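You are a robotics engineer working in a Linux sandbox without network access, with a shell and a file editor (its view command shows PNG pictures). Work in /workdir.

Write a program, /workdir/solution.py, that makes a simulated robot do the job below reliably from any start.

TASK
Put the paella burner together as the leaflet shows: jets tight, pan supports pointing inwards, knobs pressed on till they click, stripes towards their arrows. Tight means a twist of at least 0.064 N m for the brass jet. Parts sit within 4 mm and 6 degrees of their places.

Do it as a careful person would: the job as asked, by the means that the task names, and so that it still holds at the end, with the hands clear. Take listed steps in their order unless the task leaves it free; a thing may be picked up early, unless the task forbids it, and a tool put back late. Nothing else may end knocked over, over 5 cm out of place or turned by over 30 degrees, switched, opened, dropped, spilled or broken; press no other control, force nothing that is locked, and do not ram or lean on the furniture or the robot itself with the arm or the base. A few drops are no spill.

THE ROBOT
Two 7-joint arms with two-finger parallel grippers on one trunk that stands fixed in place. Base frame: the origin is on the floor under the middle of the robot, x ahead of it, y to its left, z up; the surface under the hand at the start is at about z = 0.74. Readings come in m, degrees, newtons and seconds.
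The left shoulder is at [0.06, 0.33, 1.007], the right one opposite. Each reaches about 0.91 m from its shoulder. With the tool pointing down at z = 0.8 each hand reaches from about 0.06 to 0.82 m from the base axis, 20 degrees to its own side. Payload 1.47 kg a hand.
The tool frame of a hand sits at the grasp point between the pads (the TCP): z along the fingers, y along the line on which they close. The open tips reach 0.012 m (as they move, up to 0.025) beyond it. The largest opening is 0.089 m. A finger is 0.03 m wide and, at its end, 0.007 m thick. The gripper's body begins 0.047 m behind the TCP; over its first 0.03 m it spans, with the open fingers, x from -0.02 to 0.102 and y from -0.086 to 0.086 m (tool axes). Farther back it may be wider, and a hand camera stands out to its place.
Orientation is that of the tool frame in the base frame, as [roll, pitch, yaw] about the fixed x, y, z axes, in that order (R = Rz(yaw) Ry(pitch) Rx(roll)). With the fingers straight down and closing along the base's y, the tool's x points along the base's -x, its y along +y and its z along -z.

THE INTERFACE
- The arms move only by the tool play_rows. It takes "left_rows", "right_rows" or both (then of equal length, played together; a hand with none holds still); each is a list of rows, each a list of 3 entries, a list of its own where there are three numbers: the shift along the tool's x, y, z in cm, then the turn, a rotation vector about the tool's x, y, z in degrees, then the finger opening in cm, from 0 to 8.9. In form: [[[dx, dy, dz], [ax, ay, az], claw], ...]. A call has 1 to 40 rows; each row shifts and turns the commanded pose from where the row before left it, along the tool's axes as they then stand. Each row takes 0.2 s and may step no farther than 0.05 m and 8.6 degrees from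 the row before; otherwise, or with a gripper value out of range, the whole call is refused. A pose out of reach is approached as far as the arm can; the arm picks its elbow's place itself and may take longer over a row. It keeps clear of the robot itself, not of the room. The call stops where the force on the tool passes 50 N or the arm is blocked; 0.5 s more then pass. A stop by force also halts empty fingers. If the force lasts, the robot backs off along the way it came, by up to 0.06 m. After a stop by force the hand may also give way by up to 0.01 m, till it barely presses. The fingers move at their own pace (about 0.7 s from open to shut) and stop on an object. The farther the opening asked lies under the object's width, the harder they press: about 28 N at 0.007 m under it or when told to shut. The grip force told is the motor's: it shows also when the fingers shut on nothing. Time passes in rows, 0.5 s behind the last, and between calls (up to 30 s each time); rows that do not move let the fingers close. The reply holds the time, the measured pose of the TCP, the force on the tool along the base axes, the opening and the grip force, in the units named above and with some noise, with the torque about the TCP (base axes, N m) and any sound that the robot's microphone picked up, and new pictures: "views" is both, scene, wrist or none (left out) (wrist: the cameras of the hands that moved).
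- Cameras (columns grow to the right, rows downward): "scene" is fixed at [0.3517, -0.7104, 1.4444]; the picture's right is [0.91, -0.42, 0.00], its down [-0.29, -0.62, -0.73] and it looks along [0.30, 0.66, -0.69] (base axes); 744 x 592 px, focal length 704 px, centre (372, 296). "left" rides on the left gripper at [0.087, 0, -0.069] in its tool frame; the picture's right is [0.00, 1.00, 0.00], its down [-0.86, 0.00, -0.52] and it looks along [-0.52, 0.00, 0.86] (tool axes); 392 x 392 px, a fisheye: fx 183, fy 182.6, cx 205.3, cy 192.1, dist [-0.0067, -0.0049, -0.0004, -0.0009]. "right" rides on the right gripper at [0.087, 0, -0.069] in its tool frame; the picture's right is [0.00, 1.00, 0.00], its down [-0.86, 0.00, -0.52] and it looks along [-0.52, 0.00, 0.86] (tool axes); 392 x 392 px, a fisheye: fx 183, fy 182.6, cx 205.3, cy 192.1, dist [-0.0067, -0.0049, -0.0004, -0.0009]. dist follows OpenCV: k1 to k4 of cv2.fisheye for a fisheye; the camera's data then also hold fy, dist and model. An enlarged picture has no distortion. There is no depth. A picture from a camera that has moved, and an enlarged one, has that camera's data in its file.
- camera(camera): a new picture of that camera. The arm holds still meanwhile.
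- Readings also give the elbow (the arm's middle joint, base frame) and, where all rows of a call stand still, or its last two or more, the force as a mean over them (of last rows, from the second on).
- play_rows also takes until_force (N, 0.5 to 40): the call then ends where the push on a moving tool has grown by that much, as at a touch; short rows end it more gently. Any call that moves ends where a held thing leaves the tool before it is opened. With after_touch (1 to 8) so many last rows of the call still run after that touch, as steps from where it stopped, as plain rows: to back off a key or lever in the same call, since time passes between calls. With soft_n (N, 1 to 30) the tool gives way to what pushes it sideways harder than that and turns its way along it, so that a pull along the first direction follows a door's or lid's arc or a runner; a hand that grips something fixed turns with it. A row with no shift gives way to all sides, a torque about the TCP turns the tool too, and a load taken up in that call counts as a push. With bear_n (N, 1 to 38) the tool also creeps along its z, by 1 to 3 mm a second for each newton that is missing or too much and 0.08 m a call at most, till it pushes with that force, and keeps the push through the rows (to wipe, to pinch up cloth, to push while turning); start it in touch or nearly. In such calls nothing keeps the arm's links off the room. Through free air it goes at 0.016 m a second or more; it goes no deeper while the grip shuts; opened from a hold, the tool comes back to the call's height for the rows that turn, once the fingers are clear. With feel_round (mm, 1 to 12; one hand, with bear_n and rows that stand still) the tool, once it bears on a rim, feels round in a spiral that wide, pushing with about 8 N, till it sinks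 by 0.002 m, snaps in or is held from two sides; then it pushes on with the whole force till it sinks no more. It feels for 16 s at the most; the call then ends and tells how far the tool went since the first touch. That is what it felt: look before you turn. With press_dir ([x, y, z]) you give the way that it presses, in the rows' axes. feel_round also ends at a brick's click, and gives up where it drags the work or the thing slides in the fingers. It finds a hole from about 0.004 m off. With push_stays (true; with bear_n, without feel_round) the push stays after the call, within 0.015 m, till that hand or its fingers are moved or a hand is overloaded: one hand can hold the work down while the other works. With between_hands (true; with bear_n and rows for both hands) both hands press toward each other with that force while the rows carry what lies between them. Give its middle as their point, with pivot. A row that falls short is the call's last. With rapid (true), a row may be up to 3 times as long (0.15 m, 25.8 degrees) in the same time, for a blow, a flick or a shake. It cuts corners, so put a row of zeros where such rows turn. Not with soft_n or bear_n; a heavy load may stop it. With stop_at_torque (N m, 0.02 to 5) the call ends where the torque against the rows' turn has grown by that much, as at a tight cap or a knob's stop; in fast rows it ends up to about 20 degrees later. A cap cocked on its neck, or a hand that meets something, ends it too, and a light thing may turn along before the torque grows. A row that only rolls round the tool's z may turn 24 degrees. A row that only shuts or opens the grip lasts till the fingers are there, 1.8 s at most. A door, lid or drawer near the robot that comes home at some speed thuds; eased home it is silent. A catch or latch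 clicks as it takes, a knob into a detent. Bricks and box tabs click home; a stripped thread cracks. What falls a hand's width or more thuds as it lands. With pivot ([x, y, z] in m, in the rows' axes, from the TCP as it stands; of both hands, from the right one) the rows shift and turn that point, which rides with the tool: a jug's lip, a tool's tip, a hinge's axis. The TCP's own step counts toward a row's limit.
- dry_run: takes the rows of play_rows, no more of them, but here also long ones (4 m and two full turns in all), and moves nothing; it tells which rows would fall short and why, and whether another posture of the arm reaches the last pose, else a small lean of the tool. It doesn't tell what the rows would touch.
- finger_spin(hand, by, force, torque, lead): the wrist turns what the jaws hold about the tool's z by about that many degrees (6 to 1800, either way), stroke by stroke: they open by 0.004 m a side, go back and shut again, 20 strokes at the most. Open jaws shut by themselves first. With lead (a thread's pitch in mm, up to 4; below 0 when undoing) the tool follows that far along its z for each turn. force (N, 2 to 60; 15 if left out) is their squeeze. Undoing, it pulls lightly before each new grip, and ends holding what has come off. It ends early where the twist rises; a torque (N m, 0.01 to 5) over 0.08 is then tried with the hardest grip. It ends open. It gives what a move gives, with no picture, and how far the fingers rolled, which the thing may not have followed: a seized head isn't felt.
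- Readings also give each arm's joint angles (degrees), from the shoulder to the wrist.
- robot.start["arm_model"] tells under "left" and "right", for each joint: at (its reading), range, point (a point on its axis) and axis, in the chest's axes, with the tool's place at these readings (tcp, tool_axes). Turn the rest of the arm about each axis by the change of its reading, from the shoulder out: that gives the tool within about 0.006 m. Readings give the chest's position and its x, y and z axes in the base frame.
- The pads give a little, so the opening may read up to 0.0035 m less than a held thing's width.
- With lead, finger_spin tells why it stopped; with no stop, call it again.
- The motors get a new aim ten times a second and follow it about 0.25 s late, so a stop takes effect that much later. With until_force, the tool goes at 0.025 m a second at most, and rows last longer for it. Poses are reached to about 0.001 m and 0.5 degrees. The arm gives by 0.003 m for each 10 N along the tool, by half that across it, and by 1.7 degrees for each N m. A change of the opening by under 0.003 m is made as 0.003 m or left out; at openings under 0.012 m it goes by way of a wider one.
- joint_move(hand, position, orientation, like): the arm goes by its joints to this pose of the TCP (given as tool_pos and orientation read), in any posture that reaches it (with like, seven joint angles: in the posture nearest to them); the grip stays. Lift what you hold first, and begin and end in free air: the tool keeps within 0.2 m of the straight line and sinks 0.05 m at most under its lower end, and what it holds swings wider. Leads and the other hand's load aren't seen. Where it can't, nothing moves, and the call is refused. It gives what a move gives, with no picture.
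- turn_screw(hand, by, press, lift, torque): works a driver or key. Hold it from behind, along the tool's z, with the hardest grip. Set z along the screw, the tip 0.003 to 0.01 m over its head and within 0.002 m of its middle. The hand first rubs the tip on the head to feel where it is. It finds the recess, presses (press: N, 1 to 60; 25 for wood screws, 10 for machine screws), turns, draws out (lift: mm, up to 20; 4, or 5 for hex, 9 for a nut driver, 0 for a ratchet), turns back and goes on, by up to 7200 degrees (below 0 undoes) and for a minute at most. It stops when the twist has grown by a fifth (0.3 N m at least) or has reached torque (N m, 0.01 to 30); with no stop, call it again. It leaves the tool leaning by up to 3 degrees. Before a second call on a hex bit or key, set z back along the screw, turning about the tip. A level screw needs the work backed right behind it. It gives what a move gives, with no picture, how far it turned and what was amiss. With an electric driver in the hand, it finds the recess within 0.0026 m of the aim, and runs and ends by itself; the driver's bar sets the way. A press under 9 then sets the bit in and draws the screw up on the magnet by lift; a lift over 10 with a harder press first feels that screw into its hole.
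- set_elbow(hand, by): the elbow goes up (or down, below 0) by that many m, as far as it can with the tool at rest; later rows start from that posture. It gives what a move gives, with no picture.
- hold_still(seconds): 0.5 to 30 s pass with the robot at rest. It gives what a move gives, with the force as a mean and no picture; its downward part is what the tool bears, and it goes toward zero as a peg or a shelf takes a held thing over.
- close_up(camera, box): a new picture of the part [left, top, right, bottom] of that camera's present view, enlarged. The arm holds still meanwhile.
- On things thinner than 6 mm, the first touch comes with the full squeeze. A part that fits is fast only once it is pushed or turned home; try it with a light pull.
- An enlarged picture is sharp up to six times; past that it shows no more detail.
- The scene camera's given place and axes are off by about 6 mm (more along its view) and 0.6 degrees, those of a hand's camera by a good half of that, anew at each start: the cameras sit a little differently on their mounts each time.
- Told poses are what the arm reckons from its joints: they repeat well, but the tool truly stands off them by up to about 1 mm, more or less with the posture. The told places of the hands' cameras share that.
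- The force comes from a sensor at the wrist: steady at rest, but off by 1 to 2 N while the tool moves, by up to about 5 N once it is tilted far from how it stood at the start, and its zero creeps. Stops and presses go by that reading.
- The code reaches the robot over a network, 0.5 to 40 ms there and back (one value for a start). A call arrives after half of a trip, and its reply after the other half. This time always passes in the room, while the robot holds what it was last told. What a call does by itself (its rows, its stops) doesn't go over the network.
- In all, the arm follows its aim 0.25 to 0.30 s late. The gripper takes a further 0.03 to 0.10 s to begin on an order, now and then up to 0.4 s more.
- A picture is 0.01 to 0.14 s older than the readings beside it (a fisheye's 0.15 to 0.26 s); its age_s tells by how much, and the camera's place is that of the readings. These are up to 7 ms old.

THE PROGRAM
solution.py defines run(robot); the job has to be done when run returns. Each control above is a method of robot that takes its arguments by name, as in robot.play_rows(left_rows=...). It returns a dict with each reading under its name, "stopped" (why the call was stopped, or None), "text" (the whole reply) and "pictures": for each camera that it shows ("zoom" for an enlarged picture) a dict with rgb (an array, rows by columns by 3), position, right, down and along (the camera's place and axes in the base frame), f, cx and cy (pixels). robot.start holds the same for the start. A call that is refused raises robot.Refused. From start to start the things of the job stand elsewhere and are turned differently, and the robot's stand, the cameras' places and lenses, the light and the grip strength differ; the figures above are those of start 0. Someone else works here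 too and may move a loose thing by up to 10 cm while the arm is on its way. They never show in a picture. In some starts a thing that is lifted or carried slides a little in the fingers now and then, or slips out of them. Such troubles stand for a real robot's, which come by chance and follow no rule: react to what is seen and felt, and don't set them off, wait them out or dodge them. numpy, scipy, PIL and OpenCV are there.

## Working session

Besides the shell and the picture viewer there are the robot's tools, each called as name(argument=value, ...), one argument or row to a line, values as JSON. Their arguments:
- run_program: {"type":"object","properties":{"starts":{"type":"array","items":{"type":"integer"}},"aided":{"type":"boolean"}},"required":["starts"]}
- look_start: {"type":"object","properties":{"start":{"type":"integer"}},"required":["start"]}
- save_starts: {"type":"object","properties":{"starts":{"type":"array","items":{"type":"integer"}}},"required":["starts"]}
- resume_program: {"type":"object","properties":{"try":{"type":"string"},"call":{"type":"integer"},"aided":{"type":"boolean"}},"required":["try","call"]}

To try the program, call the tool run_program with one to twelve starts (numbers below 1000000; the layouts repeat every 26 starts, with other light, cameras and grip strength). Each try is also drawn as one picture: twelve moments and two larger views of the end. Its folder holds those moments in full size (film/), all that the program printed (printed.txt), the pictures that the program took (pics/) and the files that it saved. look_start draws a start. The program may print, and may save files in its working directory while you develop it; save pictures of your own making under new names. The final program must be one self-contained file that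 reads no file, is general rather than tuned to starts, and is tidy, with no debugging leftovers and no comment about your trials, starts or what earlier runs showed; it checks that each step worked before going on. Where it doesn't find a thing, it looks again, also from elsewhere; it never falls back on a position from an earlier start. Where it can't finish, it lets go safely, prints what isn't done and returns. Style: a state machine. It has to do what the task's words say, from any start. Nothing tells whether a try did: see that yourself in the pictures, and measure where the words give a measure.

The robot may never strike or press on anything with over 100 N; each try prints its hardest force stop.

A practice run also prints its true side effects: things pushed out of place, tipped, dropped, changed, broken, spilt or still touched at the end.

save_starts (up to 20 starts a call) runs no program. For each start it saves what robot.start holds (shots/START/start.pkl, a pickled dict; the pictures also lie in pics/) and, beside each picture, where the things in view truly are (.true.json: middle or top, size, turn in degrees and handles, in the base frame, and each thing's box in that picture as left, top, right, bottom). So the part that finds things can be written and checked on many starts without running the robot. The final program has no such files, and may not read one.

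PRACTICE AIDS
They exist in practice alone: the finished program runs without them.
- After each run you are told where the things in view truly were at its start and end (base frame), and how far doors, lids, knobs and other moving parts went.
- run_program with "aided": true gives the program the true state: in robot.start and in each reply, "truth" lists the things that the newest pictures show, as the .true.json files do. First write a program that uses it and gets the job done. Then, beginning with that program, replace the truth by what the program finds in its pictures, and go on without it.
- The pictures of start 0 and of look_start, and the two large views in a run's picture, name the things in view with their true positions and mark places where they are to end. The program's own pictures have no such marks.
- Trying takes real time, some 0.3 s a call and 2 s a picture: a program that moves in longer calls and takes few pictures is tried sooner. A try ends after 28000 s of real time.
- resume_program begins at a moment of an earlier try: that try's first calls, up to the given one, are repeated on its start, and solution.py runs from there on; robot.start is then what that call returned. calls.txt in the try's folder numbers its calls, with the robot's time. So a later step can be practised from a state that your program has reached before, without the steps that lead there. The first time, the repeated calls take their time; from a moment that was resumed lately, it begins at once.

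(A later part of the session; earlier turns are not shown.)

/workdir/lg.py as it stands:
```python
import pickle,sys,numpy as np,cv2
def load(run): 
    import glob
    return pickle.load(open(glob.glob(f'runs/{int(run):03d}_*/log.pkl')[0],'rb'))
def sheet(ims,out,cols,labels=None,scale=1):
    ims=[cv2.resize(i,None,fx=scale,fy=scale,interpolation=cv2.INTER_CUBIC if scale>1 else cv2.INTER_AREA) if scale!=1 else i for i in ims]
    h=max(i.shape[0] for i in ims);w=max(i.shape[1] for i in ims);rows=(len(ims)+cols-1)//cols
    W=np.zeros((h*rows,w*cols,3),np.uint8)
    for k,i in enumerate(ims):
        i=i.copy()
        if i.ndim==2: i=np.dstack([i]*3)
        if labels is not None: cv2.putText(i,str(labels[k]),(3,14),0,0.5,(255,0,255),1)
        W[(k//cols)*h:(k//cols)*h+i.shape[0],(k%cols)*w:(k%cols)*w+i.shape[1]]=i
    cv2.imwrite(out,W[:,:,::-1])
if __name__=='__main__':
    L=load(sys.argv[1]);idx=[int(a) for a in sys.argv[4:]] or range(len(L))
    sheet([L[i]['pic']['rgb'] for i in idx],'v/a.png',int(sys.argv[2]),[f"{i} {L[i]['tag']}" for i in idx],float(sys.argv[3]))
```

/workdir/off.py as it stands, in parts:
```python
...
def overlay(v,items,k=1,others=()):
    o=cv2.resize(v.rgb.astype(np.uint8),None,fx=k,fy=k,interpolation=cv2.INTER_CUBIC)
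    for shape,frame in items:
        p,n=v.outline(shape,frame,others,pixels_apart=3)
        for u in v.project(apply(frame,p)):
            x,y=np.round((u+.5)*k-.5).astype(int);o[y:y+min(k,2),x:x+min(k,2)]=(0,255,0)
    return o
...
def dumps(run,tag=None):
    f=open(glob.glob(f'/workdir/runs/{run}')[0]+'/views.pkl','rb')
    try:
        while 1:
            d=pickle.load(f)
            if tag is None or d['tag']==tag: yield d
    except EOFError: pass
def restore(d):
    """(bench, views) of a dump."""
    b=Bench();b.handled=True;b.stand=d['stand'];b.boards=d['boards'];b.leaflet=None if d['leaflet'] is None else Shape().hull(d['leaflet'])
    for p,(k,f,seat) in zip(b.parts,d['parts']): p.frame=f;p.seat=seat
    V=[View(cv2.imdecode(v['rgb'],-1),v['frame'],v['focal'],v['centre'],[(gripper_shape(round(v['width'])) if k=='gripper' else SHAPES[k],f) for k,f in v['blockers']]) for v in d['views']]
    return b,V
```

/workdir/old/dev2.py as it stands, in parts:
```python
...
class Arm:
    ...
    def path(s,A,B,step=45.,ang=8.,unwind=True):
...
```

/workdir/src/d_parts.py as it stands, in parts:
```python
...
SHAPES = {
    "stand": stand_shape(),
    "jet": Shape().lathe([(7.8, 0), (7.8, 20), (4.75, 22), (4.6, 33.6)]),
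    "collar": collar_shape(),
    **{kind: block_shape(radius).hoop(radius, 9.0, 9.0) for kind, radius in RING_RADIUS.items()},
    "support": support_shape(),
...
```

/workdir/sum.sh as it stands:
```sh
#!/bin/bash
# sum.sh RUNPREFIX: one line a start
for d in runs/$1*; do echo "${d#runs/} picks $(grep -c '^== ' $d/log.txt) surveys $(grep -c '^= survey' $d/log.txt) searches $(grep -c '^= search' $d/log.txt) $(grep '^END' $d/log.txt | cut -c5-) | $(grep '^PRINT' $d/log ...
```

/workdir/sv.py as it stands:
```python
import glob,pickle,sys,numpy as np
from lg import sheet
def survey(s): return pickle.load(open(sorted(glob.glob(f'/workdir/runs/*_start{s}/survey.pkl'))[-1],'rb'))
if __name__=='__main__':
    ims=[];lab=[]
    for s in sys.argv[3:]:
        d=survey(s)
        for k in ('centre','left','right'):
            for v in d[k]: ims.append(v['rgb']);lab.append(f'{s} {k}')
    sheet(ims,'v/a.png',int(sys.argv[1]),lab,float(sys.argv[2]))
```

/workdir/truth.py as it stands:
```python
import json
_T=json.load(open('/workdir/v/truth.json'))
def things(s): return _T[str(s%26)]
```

run_program(
  starts=[105,107,112,114,115,116,117],
  aided=false,
)

```text
start 105: the program ran to its end; ended at 1123 s after 488 calls; force stops 0; side effects: none; picture: runs/030_start105/film.png
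truly, at the start (base frame, m): burner stand middle [0.698, -0.012, 0.768], turned -91.0 degrees; air collar middle [0.578, 0.269, 0.762], turned 153.0 degrees; large burner ring middle [0.736, 0.304, 0.759], turned 20.0 degrees; air collar middle [0.571, 0.418, 0.762], turned 75.0 degrees; small burner ring middle [0.728, 0.3, 0.759], turned -87.0 degrees; pan support middle [0.791, -0.267, 0.788], turned -89.0 degrees; pan support middle [0.721, -0.268, 0.788], turned -89.0 degrees; pan support middle [0.792, -0.387, 0.788], turned -89.0 degrees; pan support middle [0.722, -0.388, 0.788], turned -89.0 degrees; brass jet middle [0.519, -0.256, 0.758], turned -61.0 degrees; gas knob middle [0.613, -0.373, 0.762], turned 11.0 degrees; brass jet middle [0.848, -0.34, 0.752], turned 132.0 degrees; gas knob middle [0.685, -0.253, 0.762], turned 96.0 degrees; support board middle [0.676, -0.323, 0.76], turned -89.0 degrees
truly, at the end (base frame, m): burner stand middle [0.698, -0.012, 0.768], turned -91.0 degrees; air collar middle [0.578, 0.269, 0.762], turned 153.0 degrees; large burner ring middle [0.736, 0.304, 0.759], turned 20.0 degrees; air collar middle [0.571, 0.418, 0.762], turned 75.0 degrees; small burner ring middle [0.728, 0.3, 0.759], turned -87.0 degrees; pan support middle [0.621, 0.089, 0.797], turned -46.0 degrees; pan support middle [0.721, -0.268, 0.787], turned -89.0 degrees; pan support middle [0.619, -0.112, 0.797], turned 44.0 degrees; pan support middle [0.752, -0.368, 0.772], turned -76.0 degrees; brass jet middle [0.676, -0.012, 0.777], turned -65.0 degrees; gas knob middle [0.613, -0.373, 0.762], turned 11.0 degrees; brass jet middle [0.88, -0.423, 0.748], turned 54.0 degrees; gas knob middle [0.685, -0.253, 0.762], turned 96.0 degrees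; support board middle [0.676, -0.323, 0.76], turned -89.0 degrees; ring board middle [0.685, 0.298, 0.745], turned -87.0 degrees
Setback: the support does not go down to its place.
Setback: the part slipped out of the right hand.
Setback: the fingers did not close on the jet.
Not fitted: 1 x jet, 2 x collar, 1 x small ring, 1 x large ring, 4 x support, 2 x knob.

start 107: the program ran to its end; ended at 1248 s after 554 calls; force stops 0; side effects: none; picture: runs/030_start107/film.png
truly, at the start (base frame, m): burner stand middle [0.613, 0.122, 0.768], turned -89.0 degrees; air collar middle [0.446, 0.56, 0.762], turned -142.0 degrees; large burner ring middle [0.611, 0.428, 0.759], turned -18.0 degrees; air collar middle [0.427, 0.385, 0.762], turned 34.0 degrees; small burner ring middle [0.658, 0.487, 0.777], turned -61.0 degrees; pan support middle [0.691, -0.123, 0.788], turned -91.0 degrees; pan support middle [0.621, -0.122, 0.788], turned -91.0 degrees; pan support middle [0.688, -0.243, 0.788], turned -91.0 degrees; pan support middle [0.618, -0.242, 0.788], turned -91.0 degrees; brass jet middle [0.439, -0.221, 0.758], turned 28.0 degrees; gas knob middle [0.563, -0.185, 0.762], turned -97.0 degrees; brass jet middle [0.424, -0.177, 0.758], turned -163.0 degrees; gas knob middle [0.525, -0.238, 0.762], turned -174.0 degrees; support board middle [0.575, -0.176, 0.76], turned -91.0 degrees; ring board middle [0.57, 0.441, 0.745], turned -84.0 degrees
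truly, at the end (base frame, m): burner stand middle [0.613, 0.122, 0.768], turned -89.0 degrees; air collar middle [0.591, 0.12, 0.772], turned -141.0 degrees; large burner ring middle [0.636, 0.122, 0.793], turned -89.0 degrees; air collar middle [0.544, 0.121, 0.772], turned 8.0 degrees; small burner ring middle [0.637, 0.121, 0.793], turned -89.0 degrees; pan support middle [0.57, 0.186, 0.797], turned 136.0 degrees; pan support middle [0.7, 0.188, 0.797], turned 46.0 degrees; pan support middle [0.572, 0.056, 0.797], turned -134.0 degrees; pan support middle [0.702, 0.058, 0.797], turned -44.0 degrees; brass jet middle [0.544, 0.12, 0.777], turned 22.0 degrees; gas knob middle [0.482, 0.151, 0.79], turned -89.0 degrees; brass jet middle [0.591, 0.121, 0.777], turned 12.0 degrees; gas knob middle [0.483, 0.087, 0.79], turned -89.0 degrees; ring board middle [0.57, 0.441, 0.745], turned -84.0 degrees; support board middle [0.574, -0.174, 0.76], turned -91.0 degrees
Setback: the fingers did not close on the collar.
The burner is put together.

start 112: the program ran to its end; ended at 1269 s after 544 calls; force stops 0; side effects: none; picture: runs/030_start112/film.png
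truly, at the start (base frame, m): burner stand middle [0.566, 0.082, 0.768], turned -92.0 degrees; air collar middle [0.455, 0.468, 0.762], turned 68.0 degrees; large burner ring middle [0.617, 0.401, 0.759], turned 176.0 degrees; air collar middle [0.445, 0.537, 0.751], turned 9.0 degrees; small burner ring middle [0.618, 0.377, 0.759], turned -90.0 degrees; pan support middle [0.706, -0.17, 0.788], turned -81.0 degrees; pan support middle [0.637, -0.181, 0.788], turned -81.0 degrees; pan support middle [0.725, -0.289, 0.788], turned -81.0 degrees; pan support middle [0.655, -0.299, 0.788], turned -81.0 degrees; brass jet middle [0.605, -0.222, 0.758], turned 109.0 degrees; gas knob middle [0.552, -0.255, 0.762], turned -109.0 degrees; brass jet middle [0.685, -0.242, 0.758], turned -60.0 degrees; gas knob middle [0.478, -0.269, 0.762], turned -4.0 degrees; ring board middle [0.575, 0.377, 0.745], turned -90.0 degrees
truly, at the end (base frame, m): burner stand middle [0.566, 0.082, 0.768], turned -92.0 degrees; air collar middle [0.544, 0.083, 0.772], turned 37.0 degrees; large burner ring middle [0.589, 0.082, 0.793], turned -92.0 degrees; air collar middle [0.497, 0.085, 0.772], turned -115.0 degrees; small burner ring middle [0.59, 0.081, 0.793], turned -93.0 degrees; pan support middle [0.65, 0.013, 0.797], turned -47.0 degrees; pan support middle [0.527, 0.149, 0.797], turned 133.0 degrees; pan support middle [0.521, 0.019, 0.797], turned -137.0 degrees; pan support middle [0.656, 0.144, 0.797], turned 43.0 degrees; brass jet middle [0.544, 0.083, 0.777], turned -83.0 degrees; gas knob middle [0.437, 0.12, 0.79], turned -92.0 degrees; gas knob middle [0.434, 0.056, 0.79], turned -92.0 degrees; ring board middle [0.575, 0.377, 0.745], turned -90.0 degrees; support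 board middle [0.601, -0.241, 0.76], turned -81.0 degrees
The burner is put together.

start 114: the program ran to its end; ended at 1636 s after 685 calls; force stops 0; side effects: none; picture: runs/030_start114/film.png
truly, at the start (base frame, m): burner stand middle [0.686, 0.121, 0.768], turned -90.0 degrees; air collar middle [0.503, 0.538, 0.751], turned 67.0 degrees; large burner ring middle [0.736, 0.451, 0.759], turned -161.0 degrees; air collar middle [0.537, 0.464, 0.762], turned -50.0 degrees; small burner ring middle [0.75, 0.459, 0.759], turned -105.0 degrees; pan support middle [0.791, -0.127, 0.788], turned -93.0 degrees; pan support middle [0.721, -0.123, 0.788], turned -93.0 degrees; pan support middle [0.784, -0.247, 0.788], turned -93.0 degrees; pan support middle [0.714, -0.243, 0.788], turned -93.0 degrees; brass jet middle [0.601, -0.182, 0.758], turned -68.0 degrees; gas knob middle [0.686, -0.131, 0.762], turned -8.0 degrees; brass jet middle [0.646, -0.132, 0.758], turned 22.0 degrees; gas knob middle [0.651, -0.238, 0.762], turned -133.0 degrees; ring board middle [0.685, 0.433, 0.745], turned -95.0 degrees
truly, at the end (base frame, m): burner stand middle [0.686, 0.121, 0.768], turned -90.0 degrees; air collar middle [0.618, 0.121, 0.772], turned -7.0 degrees; large burner ring middle [0.709, 0.122, 0.793], turned -90.0 degrees; air collar middle [0.665, 0.121, 0.772], turned -97.0 degrees; small burner ring middle [0.71, 0.123, 0.793], turned -89.0 degrees; pan support middle [0.644, 0.186, 0.797], turned 135.0 degrees; pan support middle [0.774, 0.187, 0.797], turned 45.0 degrees; pan support middle [0.774, 0.056, 0.797], turned -45.0 degrees; pan support middle [0.644, 0.056, 0.797], turned -135.0 degrees; brass jet middle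 [0.664, 0.121, 0.777], turned -6.0 degrees; gas knob middle [0.556, 0.089, 0.79], turned -90.0 degrees; brass jet middle [0.617, 0.121, 0.777], turned -114.0 degrees; gas knob middle [0.556, 0.153, 0.79], turned -90.0 degrees; ring board middle [0.685, 0.433, 0.745], turned -95.0 degrees; support board middle [0.673, -0.175, 0.76], turned -93.0 degrees
Setback: the part slipped out of the left hand.
The burner is put together.

start 115: the program ran to its end; ended at 1190 s after 511 calls; force stops 0; side effects: none; picture: runs/030_start115/film.png
truly, at the start (base frame, m): burner stand middle [0.713, -0.023, 0.768], turned -93.0 degrees; air collar middle [0.537, 0.443, 0.751], turned -8.0 degrees; large burner ring middle [0.717, 0.279, 0.759], turned -90.0 degrees; air collar middle [0.562, 0.259, 0.762], turned -179.0 degrees; small burner ring middle [0.718, 0.279, 0.759], turned -90.0 degrees; pan support middle [0.796, -0.275, 0.788], turned -92.0 degrees; pan support middle [0.726, -0.273, 0.788], turned -92.0 degrees; pan support middle [0.792, -0.395, 0.788], turned -92.0 degrees; pan support middle [0.722, -0.393, 0.788], turned -92.0 degrees; brass jet middle [0.678, -0.306, 0.758], turned -160.0 degrees; gas knob middle [0.533, -0.277, 0.762], turned 164.0 degrees; brass jet middle [0.569, -0.325, 0.758], turned 111.0 degrees; gas knob middle [0.52, -0.381, 0.762], turned 135.0 degrees; ring board middle [0.675, 0.279, 0.745], turned -90.0 degrees
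truly, at the end (base frame, m): burner stand middle [0.714, -0.023, 0.768], turned -93.0 degrees; air collar middle [0.645, -0.02, 0.772], turned 19.0 degrees; large burner ring middle [0.737, -0.026, 0.793], turned -94.0 degrees; air collar middle [0.691, -0.022, 0.772], turned 118.0 degrees; small burner ring middle [0.738, -0.024, 0.793], turned -92.0 degrees; pan support middle [0.667, -0.085, 0.797], turned -138.0 degrees; pan support middle [0.798, -0.093, 0.797], turned -48.0 degrees; pan support middle [0.675, 0.044, 0.797], turned 132.0 degrees; pan support middle [0.806, 0.036, 0.797], turned 42.0 degrees; brass jet middle [0.692, -0.022, 0.777], turned 55.0 degrees; gas knob middle [0.586, 0.016, 0.79], turned -93.0 degrees; brass jet middle [0.645, -0.019, 0.777], turned 66.0 degrees; gas knob middle [0.582, -0.047, 0.79], turned -93.0 degrees; support board middle [0.679, -0.326, 0.76], turned -91.0 degrees; ring board middle [0.675, 0.279, 0.745], turned -90.0 degrees
The burner is put together.

start 116: the program ran to its end; ended at 1410 s after 628 calls; force stops 0; side effects: none; picture: runs/030_start116/film.png
truly, at the start (base frame, m): burner stand middle [0.654, 0.078, 0.768], turned -89.0 degrees; air collar middle [0.497, 0.424, 0.762], turned -80.0 degrees; large burner ring middle [0.68, 0.421, 0.759], turned -27.0 degrees; air collar middle [0.446, 0.331, 0.751], turned -73.0 degrees; small burner ring middle [0.665, 0.407, 0.759], turned -80.0 degrees; pan support middle [0.73, -0.186, 0.788], turned -89.0 degrees; pan support middle [0.66, -0.187, 0.788], turned -89.0 degrees; pan support middle [0.731, -0.306, 0.788], turned -89.0 degrees; pan support middle [0.661, -0.307, 0.788], turned -89.0 degrees; brass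 jet middle [0.475, -0.229, 0.758], turned -103.0 degrees; gas knob middle [0.514, -0.179, 0.762], turned 59.0 degrees; brass jet middle [0.63, -0.182, 0.758], turned 88.0 degrees; gas knob middle [0.587, -0.207, 0.762], turned -55.0 degrees; support board middle [0.615, -0.242, 0.76], turned -89.0 degrees; ring board middle [0.623, 0.4, 0.745], turned -80.0 degrees
truly, at the end (base frame, m): burner stand middle [0.654, 0.078, 0.768], turned -89.0 degrees; air collar middle [0.632, 0.078, 0.772], turned -136.0 degrees; large burner ring middle [0.678, 0.077, 0.793], turned -90.0 degrees; air collar middle [0.585, 0.077, 0.772], turned 68.0 degrees; small burner ring middle [0.678, 0.077, 0.793], turned -90.0 degrees; pan support middle [0.612, 0.013, 0.797], turned -134.0 degrees; pan support middle [0.611, 0.143, 0.797], turned 136.0 degrees; pan support middle [0.742, 0.014, 0.797], turned -44.0 degrees; pan support middle [0.741, 0.144, 0.797], turned 46.0 degrees; brass jet middle [0.632, 0.078, 0.777], turned -51.0 degrees; gas knob middle [0.524, 0.045, 0.79], turned -90.0 degrees; brass jet middle [0.585, 0.078, 0.777], turned -53.0 degrees; gas knob middle [0.523, 0.109, 0.79], turned -90.0 degrees; ring board middle [0.623, 0.4, 0.745], turned -80.0 degrees; support board middle [0.615, -0.241, 0.76], turned -89.0 degrees
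Setback: the fingers did not close on the collar.
The burner is put together.

start 117: the program ran to its end; ended at 1276 s after 547 calls; force stops 0; side effects: none; picture: runs/030_start117/film.png
truly, at the start (base frame, m): burner stand middle [0.611, 0.085, 0.768], turned -90.0 degrees; air collar middle [0.403, 0.403, 0.751], turned 102.0 degrees; large burner ring middle [0.629, 0.394, 0.759], turned -88.0 degrees; air collar middle [0.464, 0.374, 0.762], turned 41.0 degrees; small burner ring middle [0.63, 0.394, 0.759], turned -88.0 degrees; pan support middle [0.709, -0.16, 0.788], turned -89.0 degrees; pan support middle [0.639, -0.161, 0.788], turned -89.0 degrees; pan support middle [0.71, -0.28, 0.788], turned -89.0 degrees; pan support middle [0.64, -0.281, 0.788], turned -89.0 degrees; brass jet middle [0.525, -0.196, 0.758], turned 92.0 degrees; gas knob middle [0.57, -0.157, 0.762], turned -177.0 degrees; brass jet middle [0.676, -0.251, 0.758], turned -145.0 degrees; gas knob middle [0.502, -0.278, 0.762], turned -159.0 degrees; ring board middle [0.587, 0.392, 0.745], turned -88.0 degrees
truly, at the end (base frame, m): burner stand middle [0.611, 0.085, 0.768], turned -90.0 degrees; air collar middle [0.541, 0.085, 0.772], turned -112.0 degrees; large burner ring middle [0.634, 0.087, 0.793], turned -89.0 degrees; air collar middle [0.589, 0.084, 0.772], turned -49.0 degrees; small burner ring middle [0.635, 0.086, 0.793], turned -88.0 degrees; pan support middle [0.569, 0.02, 0.797], turned -135.0 degrees; pan support middle [0.568, 0.15, 0.797], turned 135.0 degrees; pan support middle [0.699, 0.021, 0.797], turned -45.0 degrees; pan support middle [0.699, 0.15, 0.797], turned 45.0 degrees; brass jet middle [0.589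, 0.085, 0.777], turned -10.0 degrees; gas knob middle [0.48, 0.117, 0.79], turned -90.0 degrees; gas knob middle [0.481, 0.053, 0.79], turned -90.0 degrees; ring board middle [0.587, 0.392, 0.745], turned -88.0 degrees; support board middle [0.594, -0.216, 0.76], turned -89.0 degrees
The burner is put together.
```

```bash
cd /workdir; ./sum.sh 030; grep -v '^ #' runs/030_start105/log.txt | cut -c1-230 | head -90
```

```text
030_start105 picks 7 surveys 7 searches 2 1123s sim, 1726s real, cpu 645, calls 488 | 1 support does not go down to its place. 1 part slipped out of the right hand. 1 fingers did not close on the jet. 1 Not fitted: 1 x jet, 2 x collar, 1 x small ring, 1 x large r 
030_start107 picks 16 surveys 1 searches 1 1248s sim, 1498s real, cpu 160, calls 554 | 1 fingers did not close on the collar. 1 The burner is put together. 
030_start112 picks 16 surveys 1 searches 0 1270s sim, 1548s real, cpu 173, calls 544 | 1 The burner is put together. 
030_start114 picks 21 surveys 1 searches 2 1636s sim, 1977s real, cpu 298, calls 685 | 1 part slipped out of the left hand. 1 The burner is put together. 
030_start115 picks 15 surveys 1 searches 0 1190s sim, 1461s real, cpu 158, calls 511 | 1 The burner is put together. 
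030_start116 picks 19 surveys 1 searches 1 1410s sim, 1694s real, cpu 195, calls 628 | 1 fingers did not close on the collar. 1 The burner is put together. 
030_start117 picks 16 surveys 1 searches 0 1276s sim, 1541s real, cpu 180, calls 547 | 1 The burner is put together. 
= locate_stand
= calibrate
 CAL [720.8 -12.9 740.] -0.9 [0.2 -1.6 0.]
= survey
 PARTS je[849 -340 745] je[517 -258 758] co[578 270 762] co[571 419 762] sm[725 300 758] la[737 300 759] su[721 -276 802] su[722 -395 802] su[792 -275 802] su[793 -395 802] kn[685 -253 761] kn[613 -374 760]
 STUDY jet [519.2 -257.5 757.8] t90 h-150 moved [0.4 -0.7 0.] like 0.91
== 141s PICK jet right g8 cost 2.9 fits False -> [540.2 -214.7 757.7] t90 h121
 HOLD d [0.3 -0.1 -0.9] r [0. 0.9 -0.] agree [0.9, 101.0] nominal: [540.7 -214.4 862.7] t90 h121
 LEVEL [0.7 0.6 -0.6]
 STUDY jet [540.7 -213.2 758.3] t90 h120 moved [-0.5 1.4 0.] like 0.88
== 200s PICK jet left g4 cost 1.9 fits False -> [552.4 225. 767.] t0 h-42
 HOLD d [-0.5 -0.1 -0.5] r [0. -0.6 0.] agree [0.81, 128.0] nominal: [551.6 224.8 873.] t0 h-42
 LEVEL [0.3 -0.7 0.2]
 STUDY jet [552.7 224.7 767.] t0 h0 moved [0. 0.2 -0.9] like 0.88
== 249s PICK jet left g0 cost 0.3 fits True -> [675.8 -12.3 777.] t0 h-31
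 STAND [-0.1 0.3 0.] agree [0.76, 310.0]
 HOLD d [-0.6 -0.1 -0.6] r [0. -0.6 -0.] agree [0.68, 134.0] nominal: [675.8 -12.4 841.1] t0 h-31
 LEVEL [0.5 -0.5 2.8]
= tighten
 STUDY jet [848. -340. 752.3] t76 h-161 moved [-2.9 -0.8 8.2] like 0.87
 STUDY support [722.2 -387.6 787.9] t0 h-90 moved [0.2 -0.6 -0.5] like 0.93
== 431s PICK support right g3 cost 3.2 fits False -> [619.6 -111.1 798.] t0 h44
 STAND [0.4 -0.8 -0.] agree [0.93, 439.0]
 HOLD d [-0.2 -0.1 -0.3] r [0.1 -0.1 -0.] agree [0.43, 85.0] nominal: [619.3 -111.8 862.] t0 h44
 LEVEL [-1. -0.8 46.5]
 STAND [0.4 -0.6 -0.] agree [0.92, 441.0]
 HOLD d [-0.3 -0.1 -0.] r [0.1 -0.5 -0.] agree [0.45, 85.0] nominal: [620.1 -110.1 862.3] t0 h44
 LEVEL [3.9 5. 24.3]
 STAND [0.2 -0.5 -0.] agree [0.95, 438.0]
 HOLD d [-0.2 -0. 0.2] r [0. -0.5 -0.] agree [0.45, 85.0] nominal: [620.3 -111. 861.6] t1 h44
PRINT Setback: the support does not go down to its place.
= recover
PRINT Setback: the part slipped out of the right hand.
= recover
= search
 PARTS je[846 -341 753] co[578 270 762] co[571 419 762] sm[725 300 758] la[737 300 759] su[721 -276 802] su[766 -374 764] su[792 -275 802] su[793 -395 802] kn[685 -253 761] kn[613 -374 760]
 STUDY support [791.2 -266.7 787.9] t1 h-89 moved [-0.9 0.4 -0.3] like 1.0
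== 580s PICK support right g15 cost 3.3 fits False -> [622.6 88.3 798.] t0 h-46
 STAND [-1. -0.7 0.] agree [0.79, 216.0]
 HOLD d [0.1 0. -0.4] r [-0. 0.6 0.] agree [0.71, 206.0] nominal: [622.7 88.3 861.6] t0 h-46
 LEVEL [-1. 0.2 0.2]
 STUDY support [791.9 -386.5 787.9] t1 h-89 moved [-0.8 0.4 0.] like 0.99
== 672s PICK support right g15 cost 3.6 fits False -> [619.6 -111.1 798.] t0 h44
 STAND [0.4 -1.8 0.] agree [0.9, 234.0]
 HOLD d [-0.5 0. -0.5] r [-0. -0.5 -0.] agree [0.86, 206.0] nominal: [619.4 -111.9 861.5] t0 h44
 LEVEL [-1.1 0.6 4.8]
== 728s PICK jet right g6 cost 2.3 fits False -> [542.8 -434.8 766.9] t0 h-44
PRINT Setback: the fingers did not close on the jet.
= recover
 STUDY jet [852.6 -342.8 756.6] t89 h6 moved [4.6 -2.8 4.3] like 0.0
= search
 PARTS je[882 -426 748] co[578 270 762] co[571 419 762] sm[725 300 758] la[737 300 759] su[721 -276 802] su[766 -374 764] su[627 82 813] su[627 -107 818] kn[685 -253 761] kn[613 -374 760]
 STUDY jet [880.1 -423.2 747.8] t90 h-34 moved [-0. 1. 0.] like 0.87
= survey
 PARTS je[882 -425 748] co[578 270 762] co[571 419 762] sm[725 300 758] la[737 300 759] su[721 -276 802] su[766 -374 764] su[627 82 813] su[627 -107 818] kn[685 -253 761] kn[613 -374 760]
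= survey
 PARTS je[882 -425 748] co[578 270 762] co[571 419 762] sm[725 300 758] la[737 300 759] su[721 -276 802] su[766 -374 764] su[627 82 813] su[627 -107 818] kn[685 -253 761] kn[613 -374 760]
= survey
 PARTS je[883 -426 748] co[571 418 762] co[578 269 762] sm[725 300 758] la[737 299 758] su[722 -276 802] su[626 83 812] su[624 -107 812] su[766 -375 764] kn[686 -254 761] kn[613 -375 761]
 STUDY jet [879.9 -423.6 747.8] t90 h-36 moved [-1.1 1.3 0.] like 0.92
= survey
 PARTS je[882 -425 748] co[571 418 762] co[578 269 762] sm[725 300 758] la[737 299 758] su[722 -276 802] su[626 83 812] su[624 -107 812] su[766 -375 764] kn[686 -254 761] kn[613 -375 761]
= survey
 PARTS je[882 -425 748] co[571 418 762] co[578 269 762] sm[725 300 758] la[737 299 758] su[722 -276 802] su[626 83 812] su[624 -107 812] su[766 -375 764] kn[686 -254 761] kn[613 -375 761]
= survey
= finish
PRINT Not fitted: 1 x jet, 2 x collar, 1 x small ring, 1 x large ring, 4 x support, 2 x knob.
END 1123s sim, 1726s real, cpu 645, calls 488
```

View /workdir/runs/030_start105/film.png

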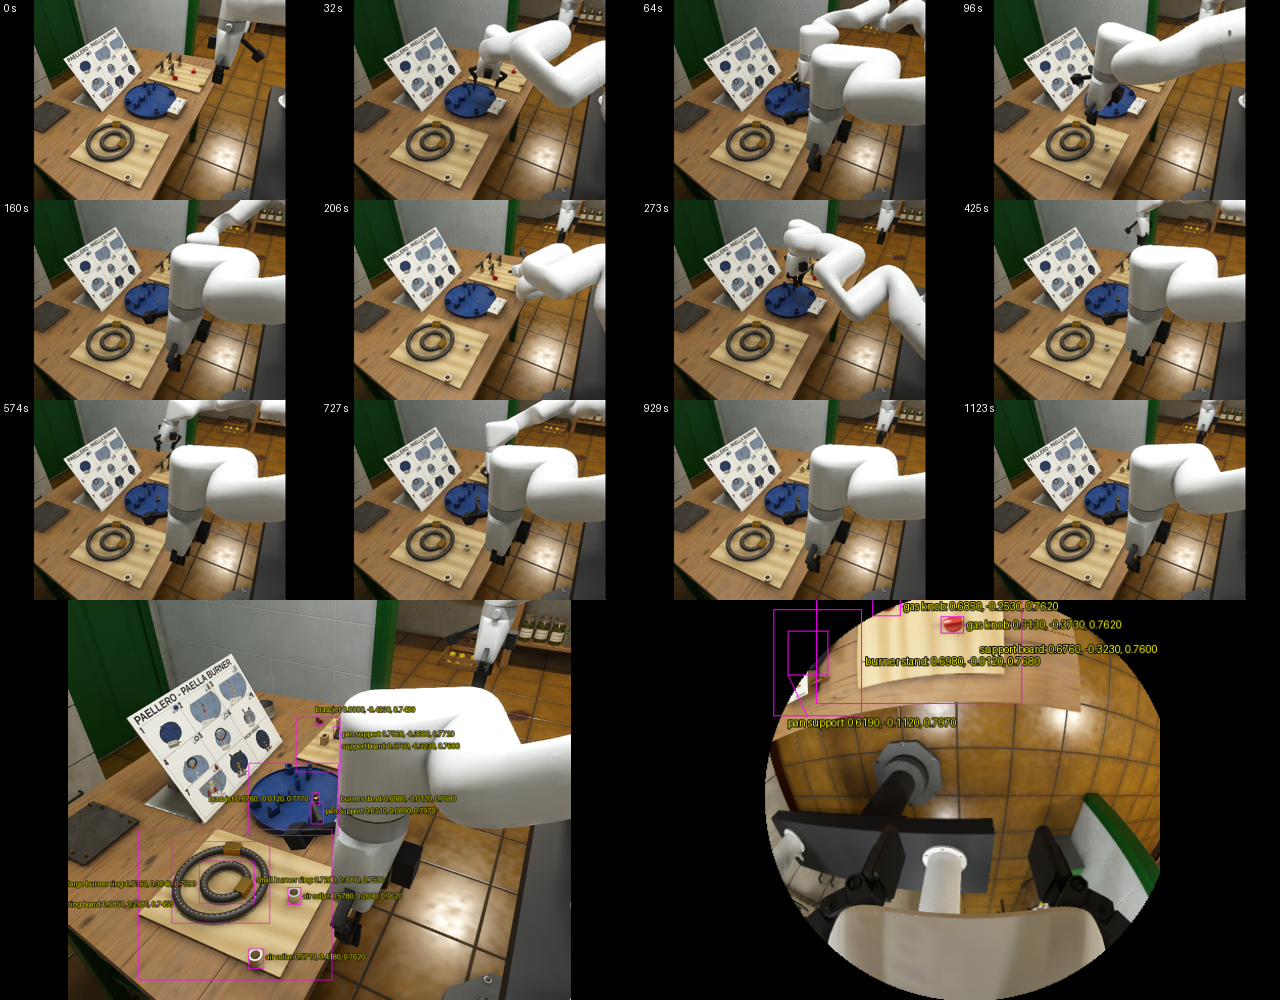

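```bash
cd /workdir && awk '/^== 431s/,/^= search/' runs/030_start105/log.txt | cut -c1-150 | grep -v STAND | head -48; echo ...; awk '/^== 728s/,/^= search/' runs/030_start105/log.txt | cut -c1-150 | head -14; echo; grep -A9 "PICK jet right g[0-9]* cost" runs/02[34]_start1/log.txt | tail -12 | cut -c1-170
```

```text
== 431s PICK support right g3 cost 3.2 fits False -> [619.6 -111.1 798.] t0 h44
 #162 464s r play9  [721.4 -406.6 881.5] q [1 44 -12 68 8 68 79] w18.0 f [-0.1 -0.1 -0.1] 
 #163 466s r play9 until=3.0 [721.5 -405.9 846.8] q [1 46 -11 70 9 64 79] w18.0 f [0.1 -0.1 0.] 
 #164 471s r play20 until=3.0 [721.5 -405.9 819.7] q [0 48 -11 72 10 61 78] w18.0 f [0.1 -0.1 -0.3] 
 #165 472s r play1  [721.6 -406. 820.6] q [0 48 -11 71 10 61 78] w9.9 f [-0.1 0.1 -0.4] 
 #166 474s r play10 until=9.0 [721.3 -406.1 855.6] q [1 46 -11 69 9 65 79] w9.9 f [0.1 0.2 -1.4] 
 #167 476s r play7  [721.1 -406. 925.6] q [0 43 -12 62 8 75 79] w9.9 f [0. -0.3 -1.3] 
 #168 481s r play20  [633.3 -95.5 925.9] q [11 32 15 81 -9 68 -17] w9.9 f [0.1 -0.3 -1.6] 
 #169 484s r play9 until=3.0 [633.2 -96.3 894.5] q [11 33 15 84 -9 64 -17] w9.9 f [-0.1 -0.1 -1.2] 
 HOLD d [-0.2 -0.1 -0.3] r [0.1 -0.1 -0.] agree [0.43, 85.0] nominal: [619.3 -111.8 862.] t0 h44
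 #173 487s r play9 until=3.0 [633.2 -97. 877.3] q [11 34 15 85 -10 62 -16] w9.9 f [-0.4 -0.9 -0.5] stopped in row 6 (right hand): TOUCH; 
 LEVEL [-1. -0.8 46.5]
 #174 488s r play6  [633.8 -96.1 926.] q [11 32 15 81 -9 68 -17] w9.9 f [-0.1 -0.1 -1.6] 
 #175 490s r play4  [633.7 -96.3 925.4] q [11 32 15 81 -9 68 -17] w9.9 f [-0.1 0.1 -1.5] 
 #176 492s r play9 until=3.0 [634.2 -94.9 895.] q [11 34 15 83 -9 64 -17] w9.9 f [0. 0.3 -1.2] 
 HOLD d [-0.3 -0.1 -0.] r [0.1 -0.5 -0.] agree [0.45, 85.0] nominal: [620.1 -110.1 862.3] t0 h44
 #180 496s r play9 until=3.0 [631.9 -98.8 861.3] q [10 34 14 88 -9 58 -17] w9.9 f [1.2 0.7 -1.4] stopped in row 9 (right hand): TOUCH; 
 #181 499s r play8 bear_=6.0 [632.2 -98. 857.6] q [11 35 14 88 -10 57 -17] w9.9 f [-0.3 0.1 4.6] 
 #182 501s r play8 bear_=6.0 [632.2 -98. 857.6] q [11 35 14 88 -10 57 -17] w9.9 f [-0.1 -0.1 4.5] 
 #183 510s r play8 bear_=6.0 feel_=4.0 [634.2 -93.9 855.] q [12 36 14 87 -10 58 -16] w9.9 f [0.9 0.1 0.3] the right tool went since the first touch: [
 #184 512s r play8 bear_=6.0 [634.5 -93.8 855.] q [12 36 14 87 -10 58 -16] w9.9 f [-1.3 -0.8 4.8] 
 #185 514s r play3  [634.1 -94. 855.] q [12 36 14 87 -10 57 -16] w9.9 f [1.2 0.2 1.6] 
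 #186 515s r play3  [634.2 -94. 855.] q [12 36 14 87 -10 58 -16] w9.9 f [0.8 0.4 0.1] 
 LEVEL [3.9 5. 24.3]
 #187 517s r play7  [634.4 -94.6 926.5] q [12 32 15 81 -9 68 -16] w9.9 f [0.4 0.2 -1.1] 
 #188 518s r play4  [633.8 -95.9 925.9] q [11 32 15 82 -8 67 -17] w9.9 f [0.1 -0.2 -1.3] 
 #189 521s r play9 until=3.0 [634.2 -95.7 894.6] q [11 33 15 84 -9 63 -17] w9.9 f [0.3 -0.4 -1.6] 
 HOLD d [-0.2 -0. 0.2] r [0. -0.5 -0.] agree [0.45, 85.0] nominal: [620.3 -111. 861.6] t1 h44
 #193 524s r play9 until=3.0 [630.9 -98.3 878.6] q [11 33 14 87 -9 60 -17] w9.9 f [0.2 -0.4 0.2] stopped in row 6 (right hand): TOUCH; 
PRINT Setback: the support does not go down to its place.
= recover
 #194 526s r play6  [631.7 -98. 926.2] q [11 31 15 82 -8 68 -18] w9.9 f [0.1 -0.2 -1.6] 
 #195 530s r play20  [721.8 -405.9 927.4] q [2 43 -13 63 8 74 79] w9.9 f [-0.1 -0.1 -1.2] 
 #196 533s r play11 until=3.0 [720.7 -405.3 885.] q [2 44 -13 67 10 69 79] w0.0 f [0.1 0. -0.1] stopped in row 11 (right hand): the held thing left th
PRINT Setback: the part slipped out of the right hand.
= recover
= search
...
== 728s PICK jet right g6 cost 2.3 fits False -> [542.8 -434.8 766.9] t0 h-44
 #260 732s r play5  [621.5 -113.1 876.8] q [-7 40 33 81 -6 70 -112] w72.3 f [0. 0.2 0.2] 
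 #261 738s r play24  [840.5 -341.3 878.7] q [-16 48 19 82 20 12 -45] w25.2 f [0.3 0. 0.1] 
 #262 740s r play10 until=3.0 [840.9 -341.2 844.2] q [-17 52 21 82 20 8 -47] w25.2 f [0.2 0. 0.] 
 #263 743s r play10 until=3.0 [840.3 -341.6 806.2] q [-17 57 22 80 19 6 -49] w25.2 f [0.5 -0.1 -0.1] 
 #264 744s r play2  [841.2 -341.4 806.2] q [-17 57 22 80 19 6 -48] w25.2 f [0.1 -0.3 0.1] 
 #265 749s r play21 until=3.0 [840.9 -340.9 779.2] q [-18 60 23 79 19 4 -50] w25.2 f [0.4 0. 0.3] 
 #266 750s r play1  [840.9 -340.9 779.2] q [-18 60 23 79 19 4 -50] w0.0 f [0.4 0. 0.2] 
PRINT Setback: the fingers did not close on the jet.
= recover
 #267 751s r play1  [840.9 -340.9 779.2] q [-18 60 23 79 19 4 -50] w24.9 f [0.3 0. 0.2] 
 #268 753s r play8  [839.5 -341. 883.7] q [-16 47 20 83 19 12 -44] w24.9 f [0.3 -0.6 0.1] 
 #269 759s r play11  [797.7 -339.2 887.5] q [-5 42 6 79 -6 36 -57] w24.9 f [0.8 0.1 0.3] 
 #272 764s r play16  [798. -332.9 887.9] q [10 42 -14 79 14 36 32] w24.9 f [0.1 -0.1 0.2] 

 #288 849s r play7  [841.1 -341.9 893.9] q [-20 48 24 82 6 13 -34] w16.0 f [0.4 1.1 -1.] 
--
== 874s PICK jet right g0 cost 0.0 fits True -> [628.8 -11.1 777.] t0 h29
 #303 879s r play11  [543.6 -432.8 880.4] q [-16 11 4 119 -1 51 4] w24.8 f [-0.1 0.2 0.5] 
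 #304 881s r play10 until=3.0 [542.6 -432.6 845.6] q [-16 14 4 121 -1 45 3] w24.8 f [0.1 0.1 0.4] 
 #305 884s r play10 until=3.0 [543.4 -432.7 808.4] q [-15 18 4 123 -2 39 4] w24.8 f [0.2 0.2 0.6] 
 #306 889s r play21 until=3.0 [543.7 -432.6 780.1] q [-15 21 3 123 -2 35 5] w24.8 f [0.2 0.3 0.4] 
 #307 890s r play2  [542.8 -433.1 781.5] q [-16 21 4 123 -2 36 4] w24.8 f [0.2 0.4 0.5] 
 #308 891s r play1  [542.9 -433. 780.6] q [-16 22 4 123 -2 36 4] w16.0 f [0.1 0.2 0.3] 
 #309 894s r play10 until=9.0 [543.2 -432.9 816.1] q [-16 17 4 122 -1 41 4] w16.0 f [0.2 0.3 -0.2] 
 #310 895s r play6  [543.3 -432.9 886.7] q [-16 10 4 118 -1 52 3] w16.0 f [0.2 0.2 0.2] 
 #311 899s r play14  [628.9 -12.1 885.4] q [15 42 21 73 -15 67 8] w15.7 f [0.2 0.1 -0.1] 
```

```bash
cd /workdir && cat off.py plan_test.py
```

```text
import glob,time,sys,json
for f in sorted(glob.glob('/workdir/src/[a-y]_*.py')): exec(compile(open(f).read(),f,'exec'))
from sv import survey
from lg import sheet
from truth import things as true_things
np.set_printoptions(precision=1,suppress=True,linewidth=170)
def mk(v,w=89): return View(v['rgb'],v['frame'].copy(),v['focal'],v['centre'],[(gripper_shape(w),v['tool'])])
def overlay(v,items,k=1,others=()):
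    o=cv2.resize(v.rgb.astype(np.uint8),None,fx=k,fy=k,interpolation=cv2.INTER_CUBIC)
    for shape,frame in items:
        p,n=v.outline(shape,frame,others,pixels_apart=3)
        for u in v.project(apply(frame,p)):
            x,y=np.round((u+.5)*k-.5).astype(int);o[y:y+min(k,2),x:x+min(k,2)]=(0,255,0)
    return o
def true_stand(s):
    t=[t for t in true_things(s) if t['name']=='burner stand'][0]
    return pose([t['centre'][0]*1000,t['centre'][1]*1000,740])@spin(EZ,t['yaw']+90)@shift(x=23)
import pickle
def overviews(s):
    """All five overviews, re-referenced to the true frame via the offline calibration."""
    d=survey(s);cal=pickle.load(open(f'/workdir/v/cal{s}.pkl','rb'));out=[];S=true_stand(s)
    for key,side in (('centre','left'),('left','left'),('right','right')):
        F,m=cal[side]
        for w in d[key]:
            v=mk({**w,'rgb':w['rgb'][25:-25,25:-25],'centre':w['centre']-25});old=np.eye(4) if key=='centre' else d['mount'+side]
            cam=pose(v.frame[:3,3],w['tool'][:3,:3]@(spin(EY,-31.1)@spin(EZ,90))[:3,:3])
            v.frame=cam@inverse(old)@m@inverse(cam)@v.frame
            bias=d['Sleft'][:3,3]-d['Sright'][:3,3] if key=='right' else 0
            v.frame[:3,3]+=apply(S,[-23,0,0])-apply(F,[-23,0,0])-bias
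            out.append(v)
    return out
KIND={'brass jet':'jet','air collar':'collar','gas knob':'knob','pan support':'support','small burner ring':'small ring','large burner ring':'large ring','ring board':'board','support board':'rack','burner stand':'stand'}
def true_middle(p):
    return apply(p.frame,{'jet':[0,0,17],'collar':[0,0,12],'knob':[0,0,12],'support':[-24,0,38]}.get(p.kind,[0,0,9]))

def calls(run):
    f=open(glob.glob(f'/workdir/runs/{run}')[0]+'/calls.pkl','rb');L=[]
    try:
        while 1:L.append(pickle.load(f))
    except EOFError: pass
    return L
def _unpack(d):
    if isinstance(d,dict) and d.get('pictures'): d={**d,'pictures':{k:{**p,'rgb':cv2.imdecode(p['rgb'],-1)} for k,p in d['pictures'].items()}}
    return d
class Replay:
    class Refused(Exception): pass
    def __init__(s,run): s.L=calls(run);s.start=_unpack(s.L[0][2]);s.n=0
    def __getattr__(s,name):
        def call(**k):
            s.n+=1;nm,_,d=s.L[s.n];assert nm==name,(s.n,nm,name)
            if isinstance(d,str): raise s.Refused(d)
            return _unpack(d)
        return call
def dumps(run,tag=None):
    f=open(glob.glob(f'/workdir/runs/{run}')[0]+'/views.pkl','rb')
    try:
        while 1:
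            d=pickle.load(f)
            if tag is None or d['tag']==tag: yield d
    except EOFError: pass
def restore(d):
    """(bench, views) of a dump."""
    b=Bench();b.handled=True;b.stand=d['stand'];b.boards=d['boards'];b.leaflet=None if d['leaflet'] is None else Shape().hull(d['leaflet'])
    for p,(k,f,seat) in zip(b.parts,d['parts']): p.frame=f;p.seat=seat
    V=[View(cv2.imdecode(v['rgb'],-1),v['frame'],v['focal'],v['centre'],[(gripper_shape(round(v['width'])) if k=='gripper' else SHAPES[k],f) for k,f in v['blockers']]) for v in d['views']]
    return b,V
import sys; sys.path.insert(0,'/workdir')
from off import *
class R:
    start=pickle.load(open('/workdir/shots/0/start.pkl','rb'))
def load(s):
    st,(boards,leaf),parts=pickle.load(open(f'/workdir/v/bench{s}.pkl','rb'))
    b=Bench();b.stand=st;b.boards=boards;b.leaflet=None if leaf is None else Shape().hull(leaf)
    for p,(k,f) in zip(b.parts,parts): p.frame=f
    return b
arms=[Arm(R,'left'),Arm(R,'right')]
if __name__=='__main__':
  for s in map(int,sys.argv[1:]):
    b=load(s);o=f'{s}';t0=time.time();n=0;tm=0
    while b.next_seat() and n<45:
        k,num=b.next_seat();t1=time.time();m=next_move(b,arms);n+=1;tm=max(tm,time.time()-t1)
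        if not m:
            o+=f' STUCK:{k}';p=[p for p in b.loose() if p.kind==k][0];p.seat=num;p.frame=b.seat(k,num);continue
        fit=m.fits
        gi=[i for i,g in enumerate(GRASPS[m.part.kind]) if g is m.grasp][0]
        o+=f" {m.part.kind[:2]}{m.arm.side[0].upper()}{gi}"+(f"!{m.cost:.1f}" if fit else '*' if m.part.kind!=k else '')
        m.part.frame=tidy(m.part.kind,m.target)
        if fit: m.part.seat=num
    print(o,f'n{n} {time.time()-t0:.0f}s/{tm:.0f}',flush=True)
```

```bash
cd /workdir && cat > /tmp/h1.py <<'EOF'
import sys; sys.path.insert(0,'/workdir')
from off import *
ims=[]
for d in dumps('030_start105','hold'):
    if d['kind']=='support' and len(ims)<3:
        b,V=restore(d);o=overlay(V[0],[(SHAPES['support'],d['tool']@d['result'])]);ims.append(cv2.resize(o,(420,420)))
n=0
for d in dumps('030_start112','hold'):
    if d['kind']=='support' and len(ims)<6:
        b,V=restore(d);o=overlay(V[0],[(SHAPES['support'],d['tool']@d['result'])]);ims.append(cv2.resize(o,(420,420)))
cv2.imwrite('v/a.png',np.vstack([np.hstack(ims[:3]),np.hstack(ims[3:6])])[...,::-1])
EOF
python /tmp/h1.py; grep -h -A12 "PICK support" runs/02[5-9]*/log.txt runs/030*/log.txt | grep -E "PICK support|HOLD" | awk '/PICK/{g=$6} /HOLD/{match($0,/agree \[[0-9.]+, [0-9]+/); print g, substr($0,RSTART+7,RLENGTH-7)}' | sort | awk '{a[$1]=a[$1]" "$2$3} END{for(k in a) print k":"a[k]}' | sort -V | cut -c1-260; grep -B3 -A7 "did not close on the collar" runs/030_start1{07,16}/log.txt | grep -v '#' | cut -c1-200
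```

```text
g3: 0.43,85 0.7,82 0.74,86 0.75,80 0.77,87 0.78,82 0.82,82 0.82,82 0.83,77 0.83,85 0.85,77 0.88,81 0.89,75 0.89,84 0.9,83 0.9,83 0.93,80 0.93,81
g4: 0.59,75 0.68,76 0.69,75 0.7,75 0.79,77 0.87,74 0.87,75
g5: 0.6,46 0.65,54 0.67,43 0.68,61 0.69,52 0.69,52 0.71,56 0.73,60 0.74,62 0.83,60 0.89,47
g6: 0.88,50 0.91,47
g10: 0.45,78 0.56,82 0.64,86 0.66,86 0.7,86 0.7,86 0.72,84 0.75,84 0.75,84 0.75,86 0.75,92 0.76,84 0.76,84 0.76,88 0.76,91 0.77,84 0.77,86 0.78,86 0.8,86 0.81,84 0.81,84 0.82,82 0.82,86 0.83,86 0.84,86 0.85,84 0.9,84 0.9,84 0.9,85
g11: 0.77,73 0.79,74 0.8,76 0.82,74
g15: 0.57,206 0.62,211 0.71,203 0.71,206 0.72,206 0.73,203 0.73,209 0.74,209 0.76,209 0.77,212 0.78,208 0.78,208 0.79,208 0.8,208 0.8,210 0.8,211 0.81,206 0.81,207 0.82,207 0.83,207 0.83,212 0.86,206 0.87,206 0.88,206 0.89,210
g16: 0.63,282 0.72,265 0.86,261
g17: 0.7,158 0.71,146 0.73,150 0.74,156 0.75,145 0.75,154 0.76,150 0.76,155 0.77,150 0.77,152 0.77,157 0.78,159 0.79,164 0.8,151 0.81,146 0.81,156 0.82,155 0.83,157 0.87,163 0.88,161
g19: 0.76,135 0.87,134
g20: 0.88,239
g21: 0.64,211 0.66,207 0.7,212 0.71,206 0.73,208 0.73,209 0.76,209 0.8,208 0.8,209
g23: 0.71,147 0.72,143 0.74,154 0.76,150 0.8,148
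g24: 0.51,253 0.7,257 0.71,265 0.74,255 0.74,267 0.76,256 0.79,254 0.81,257 0.84,264
g40: 0.78,88
g42: 0.8,264 0.82,262
g46: 0.61,84
g302: 0.54,193
g315: 0.89,197
runs/030_start107/log.txt:PRINT Setback: the fingers did not close on the collar.
runs/030_start107/log.txt-= recover
runs/030_start107/log.txt- STUDY collar [428.5 400.1 762.] t90 h-171 moved [1. 15.2 -0.] like 0.0
runs/030_start107/log.txt-= search
--
runs/030_start116/log.txt:PRINT Setback: the fingers did not close on the collar.
runs/030_start116/log.txt-= recover
runs/030_start116/log.txt- STUDY collar [481.5 410.7 762.] t90 h-168 moved [-15.4 -14. -0.] like 0.0
runs/030_start116/log.txt-= search
```

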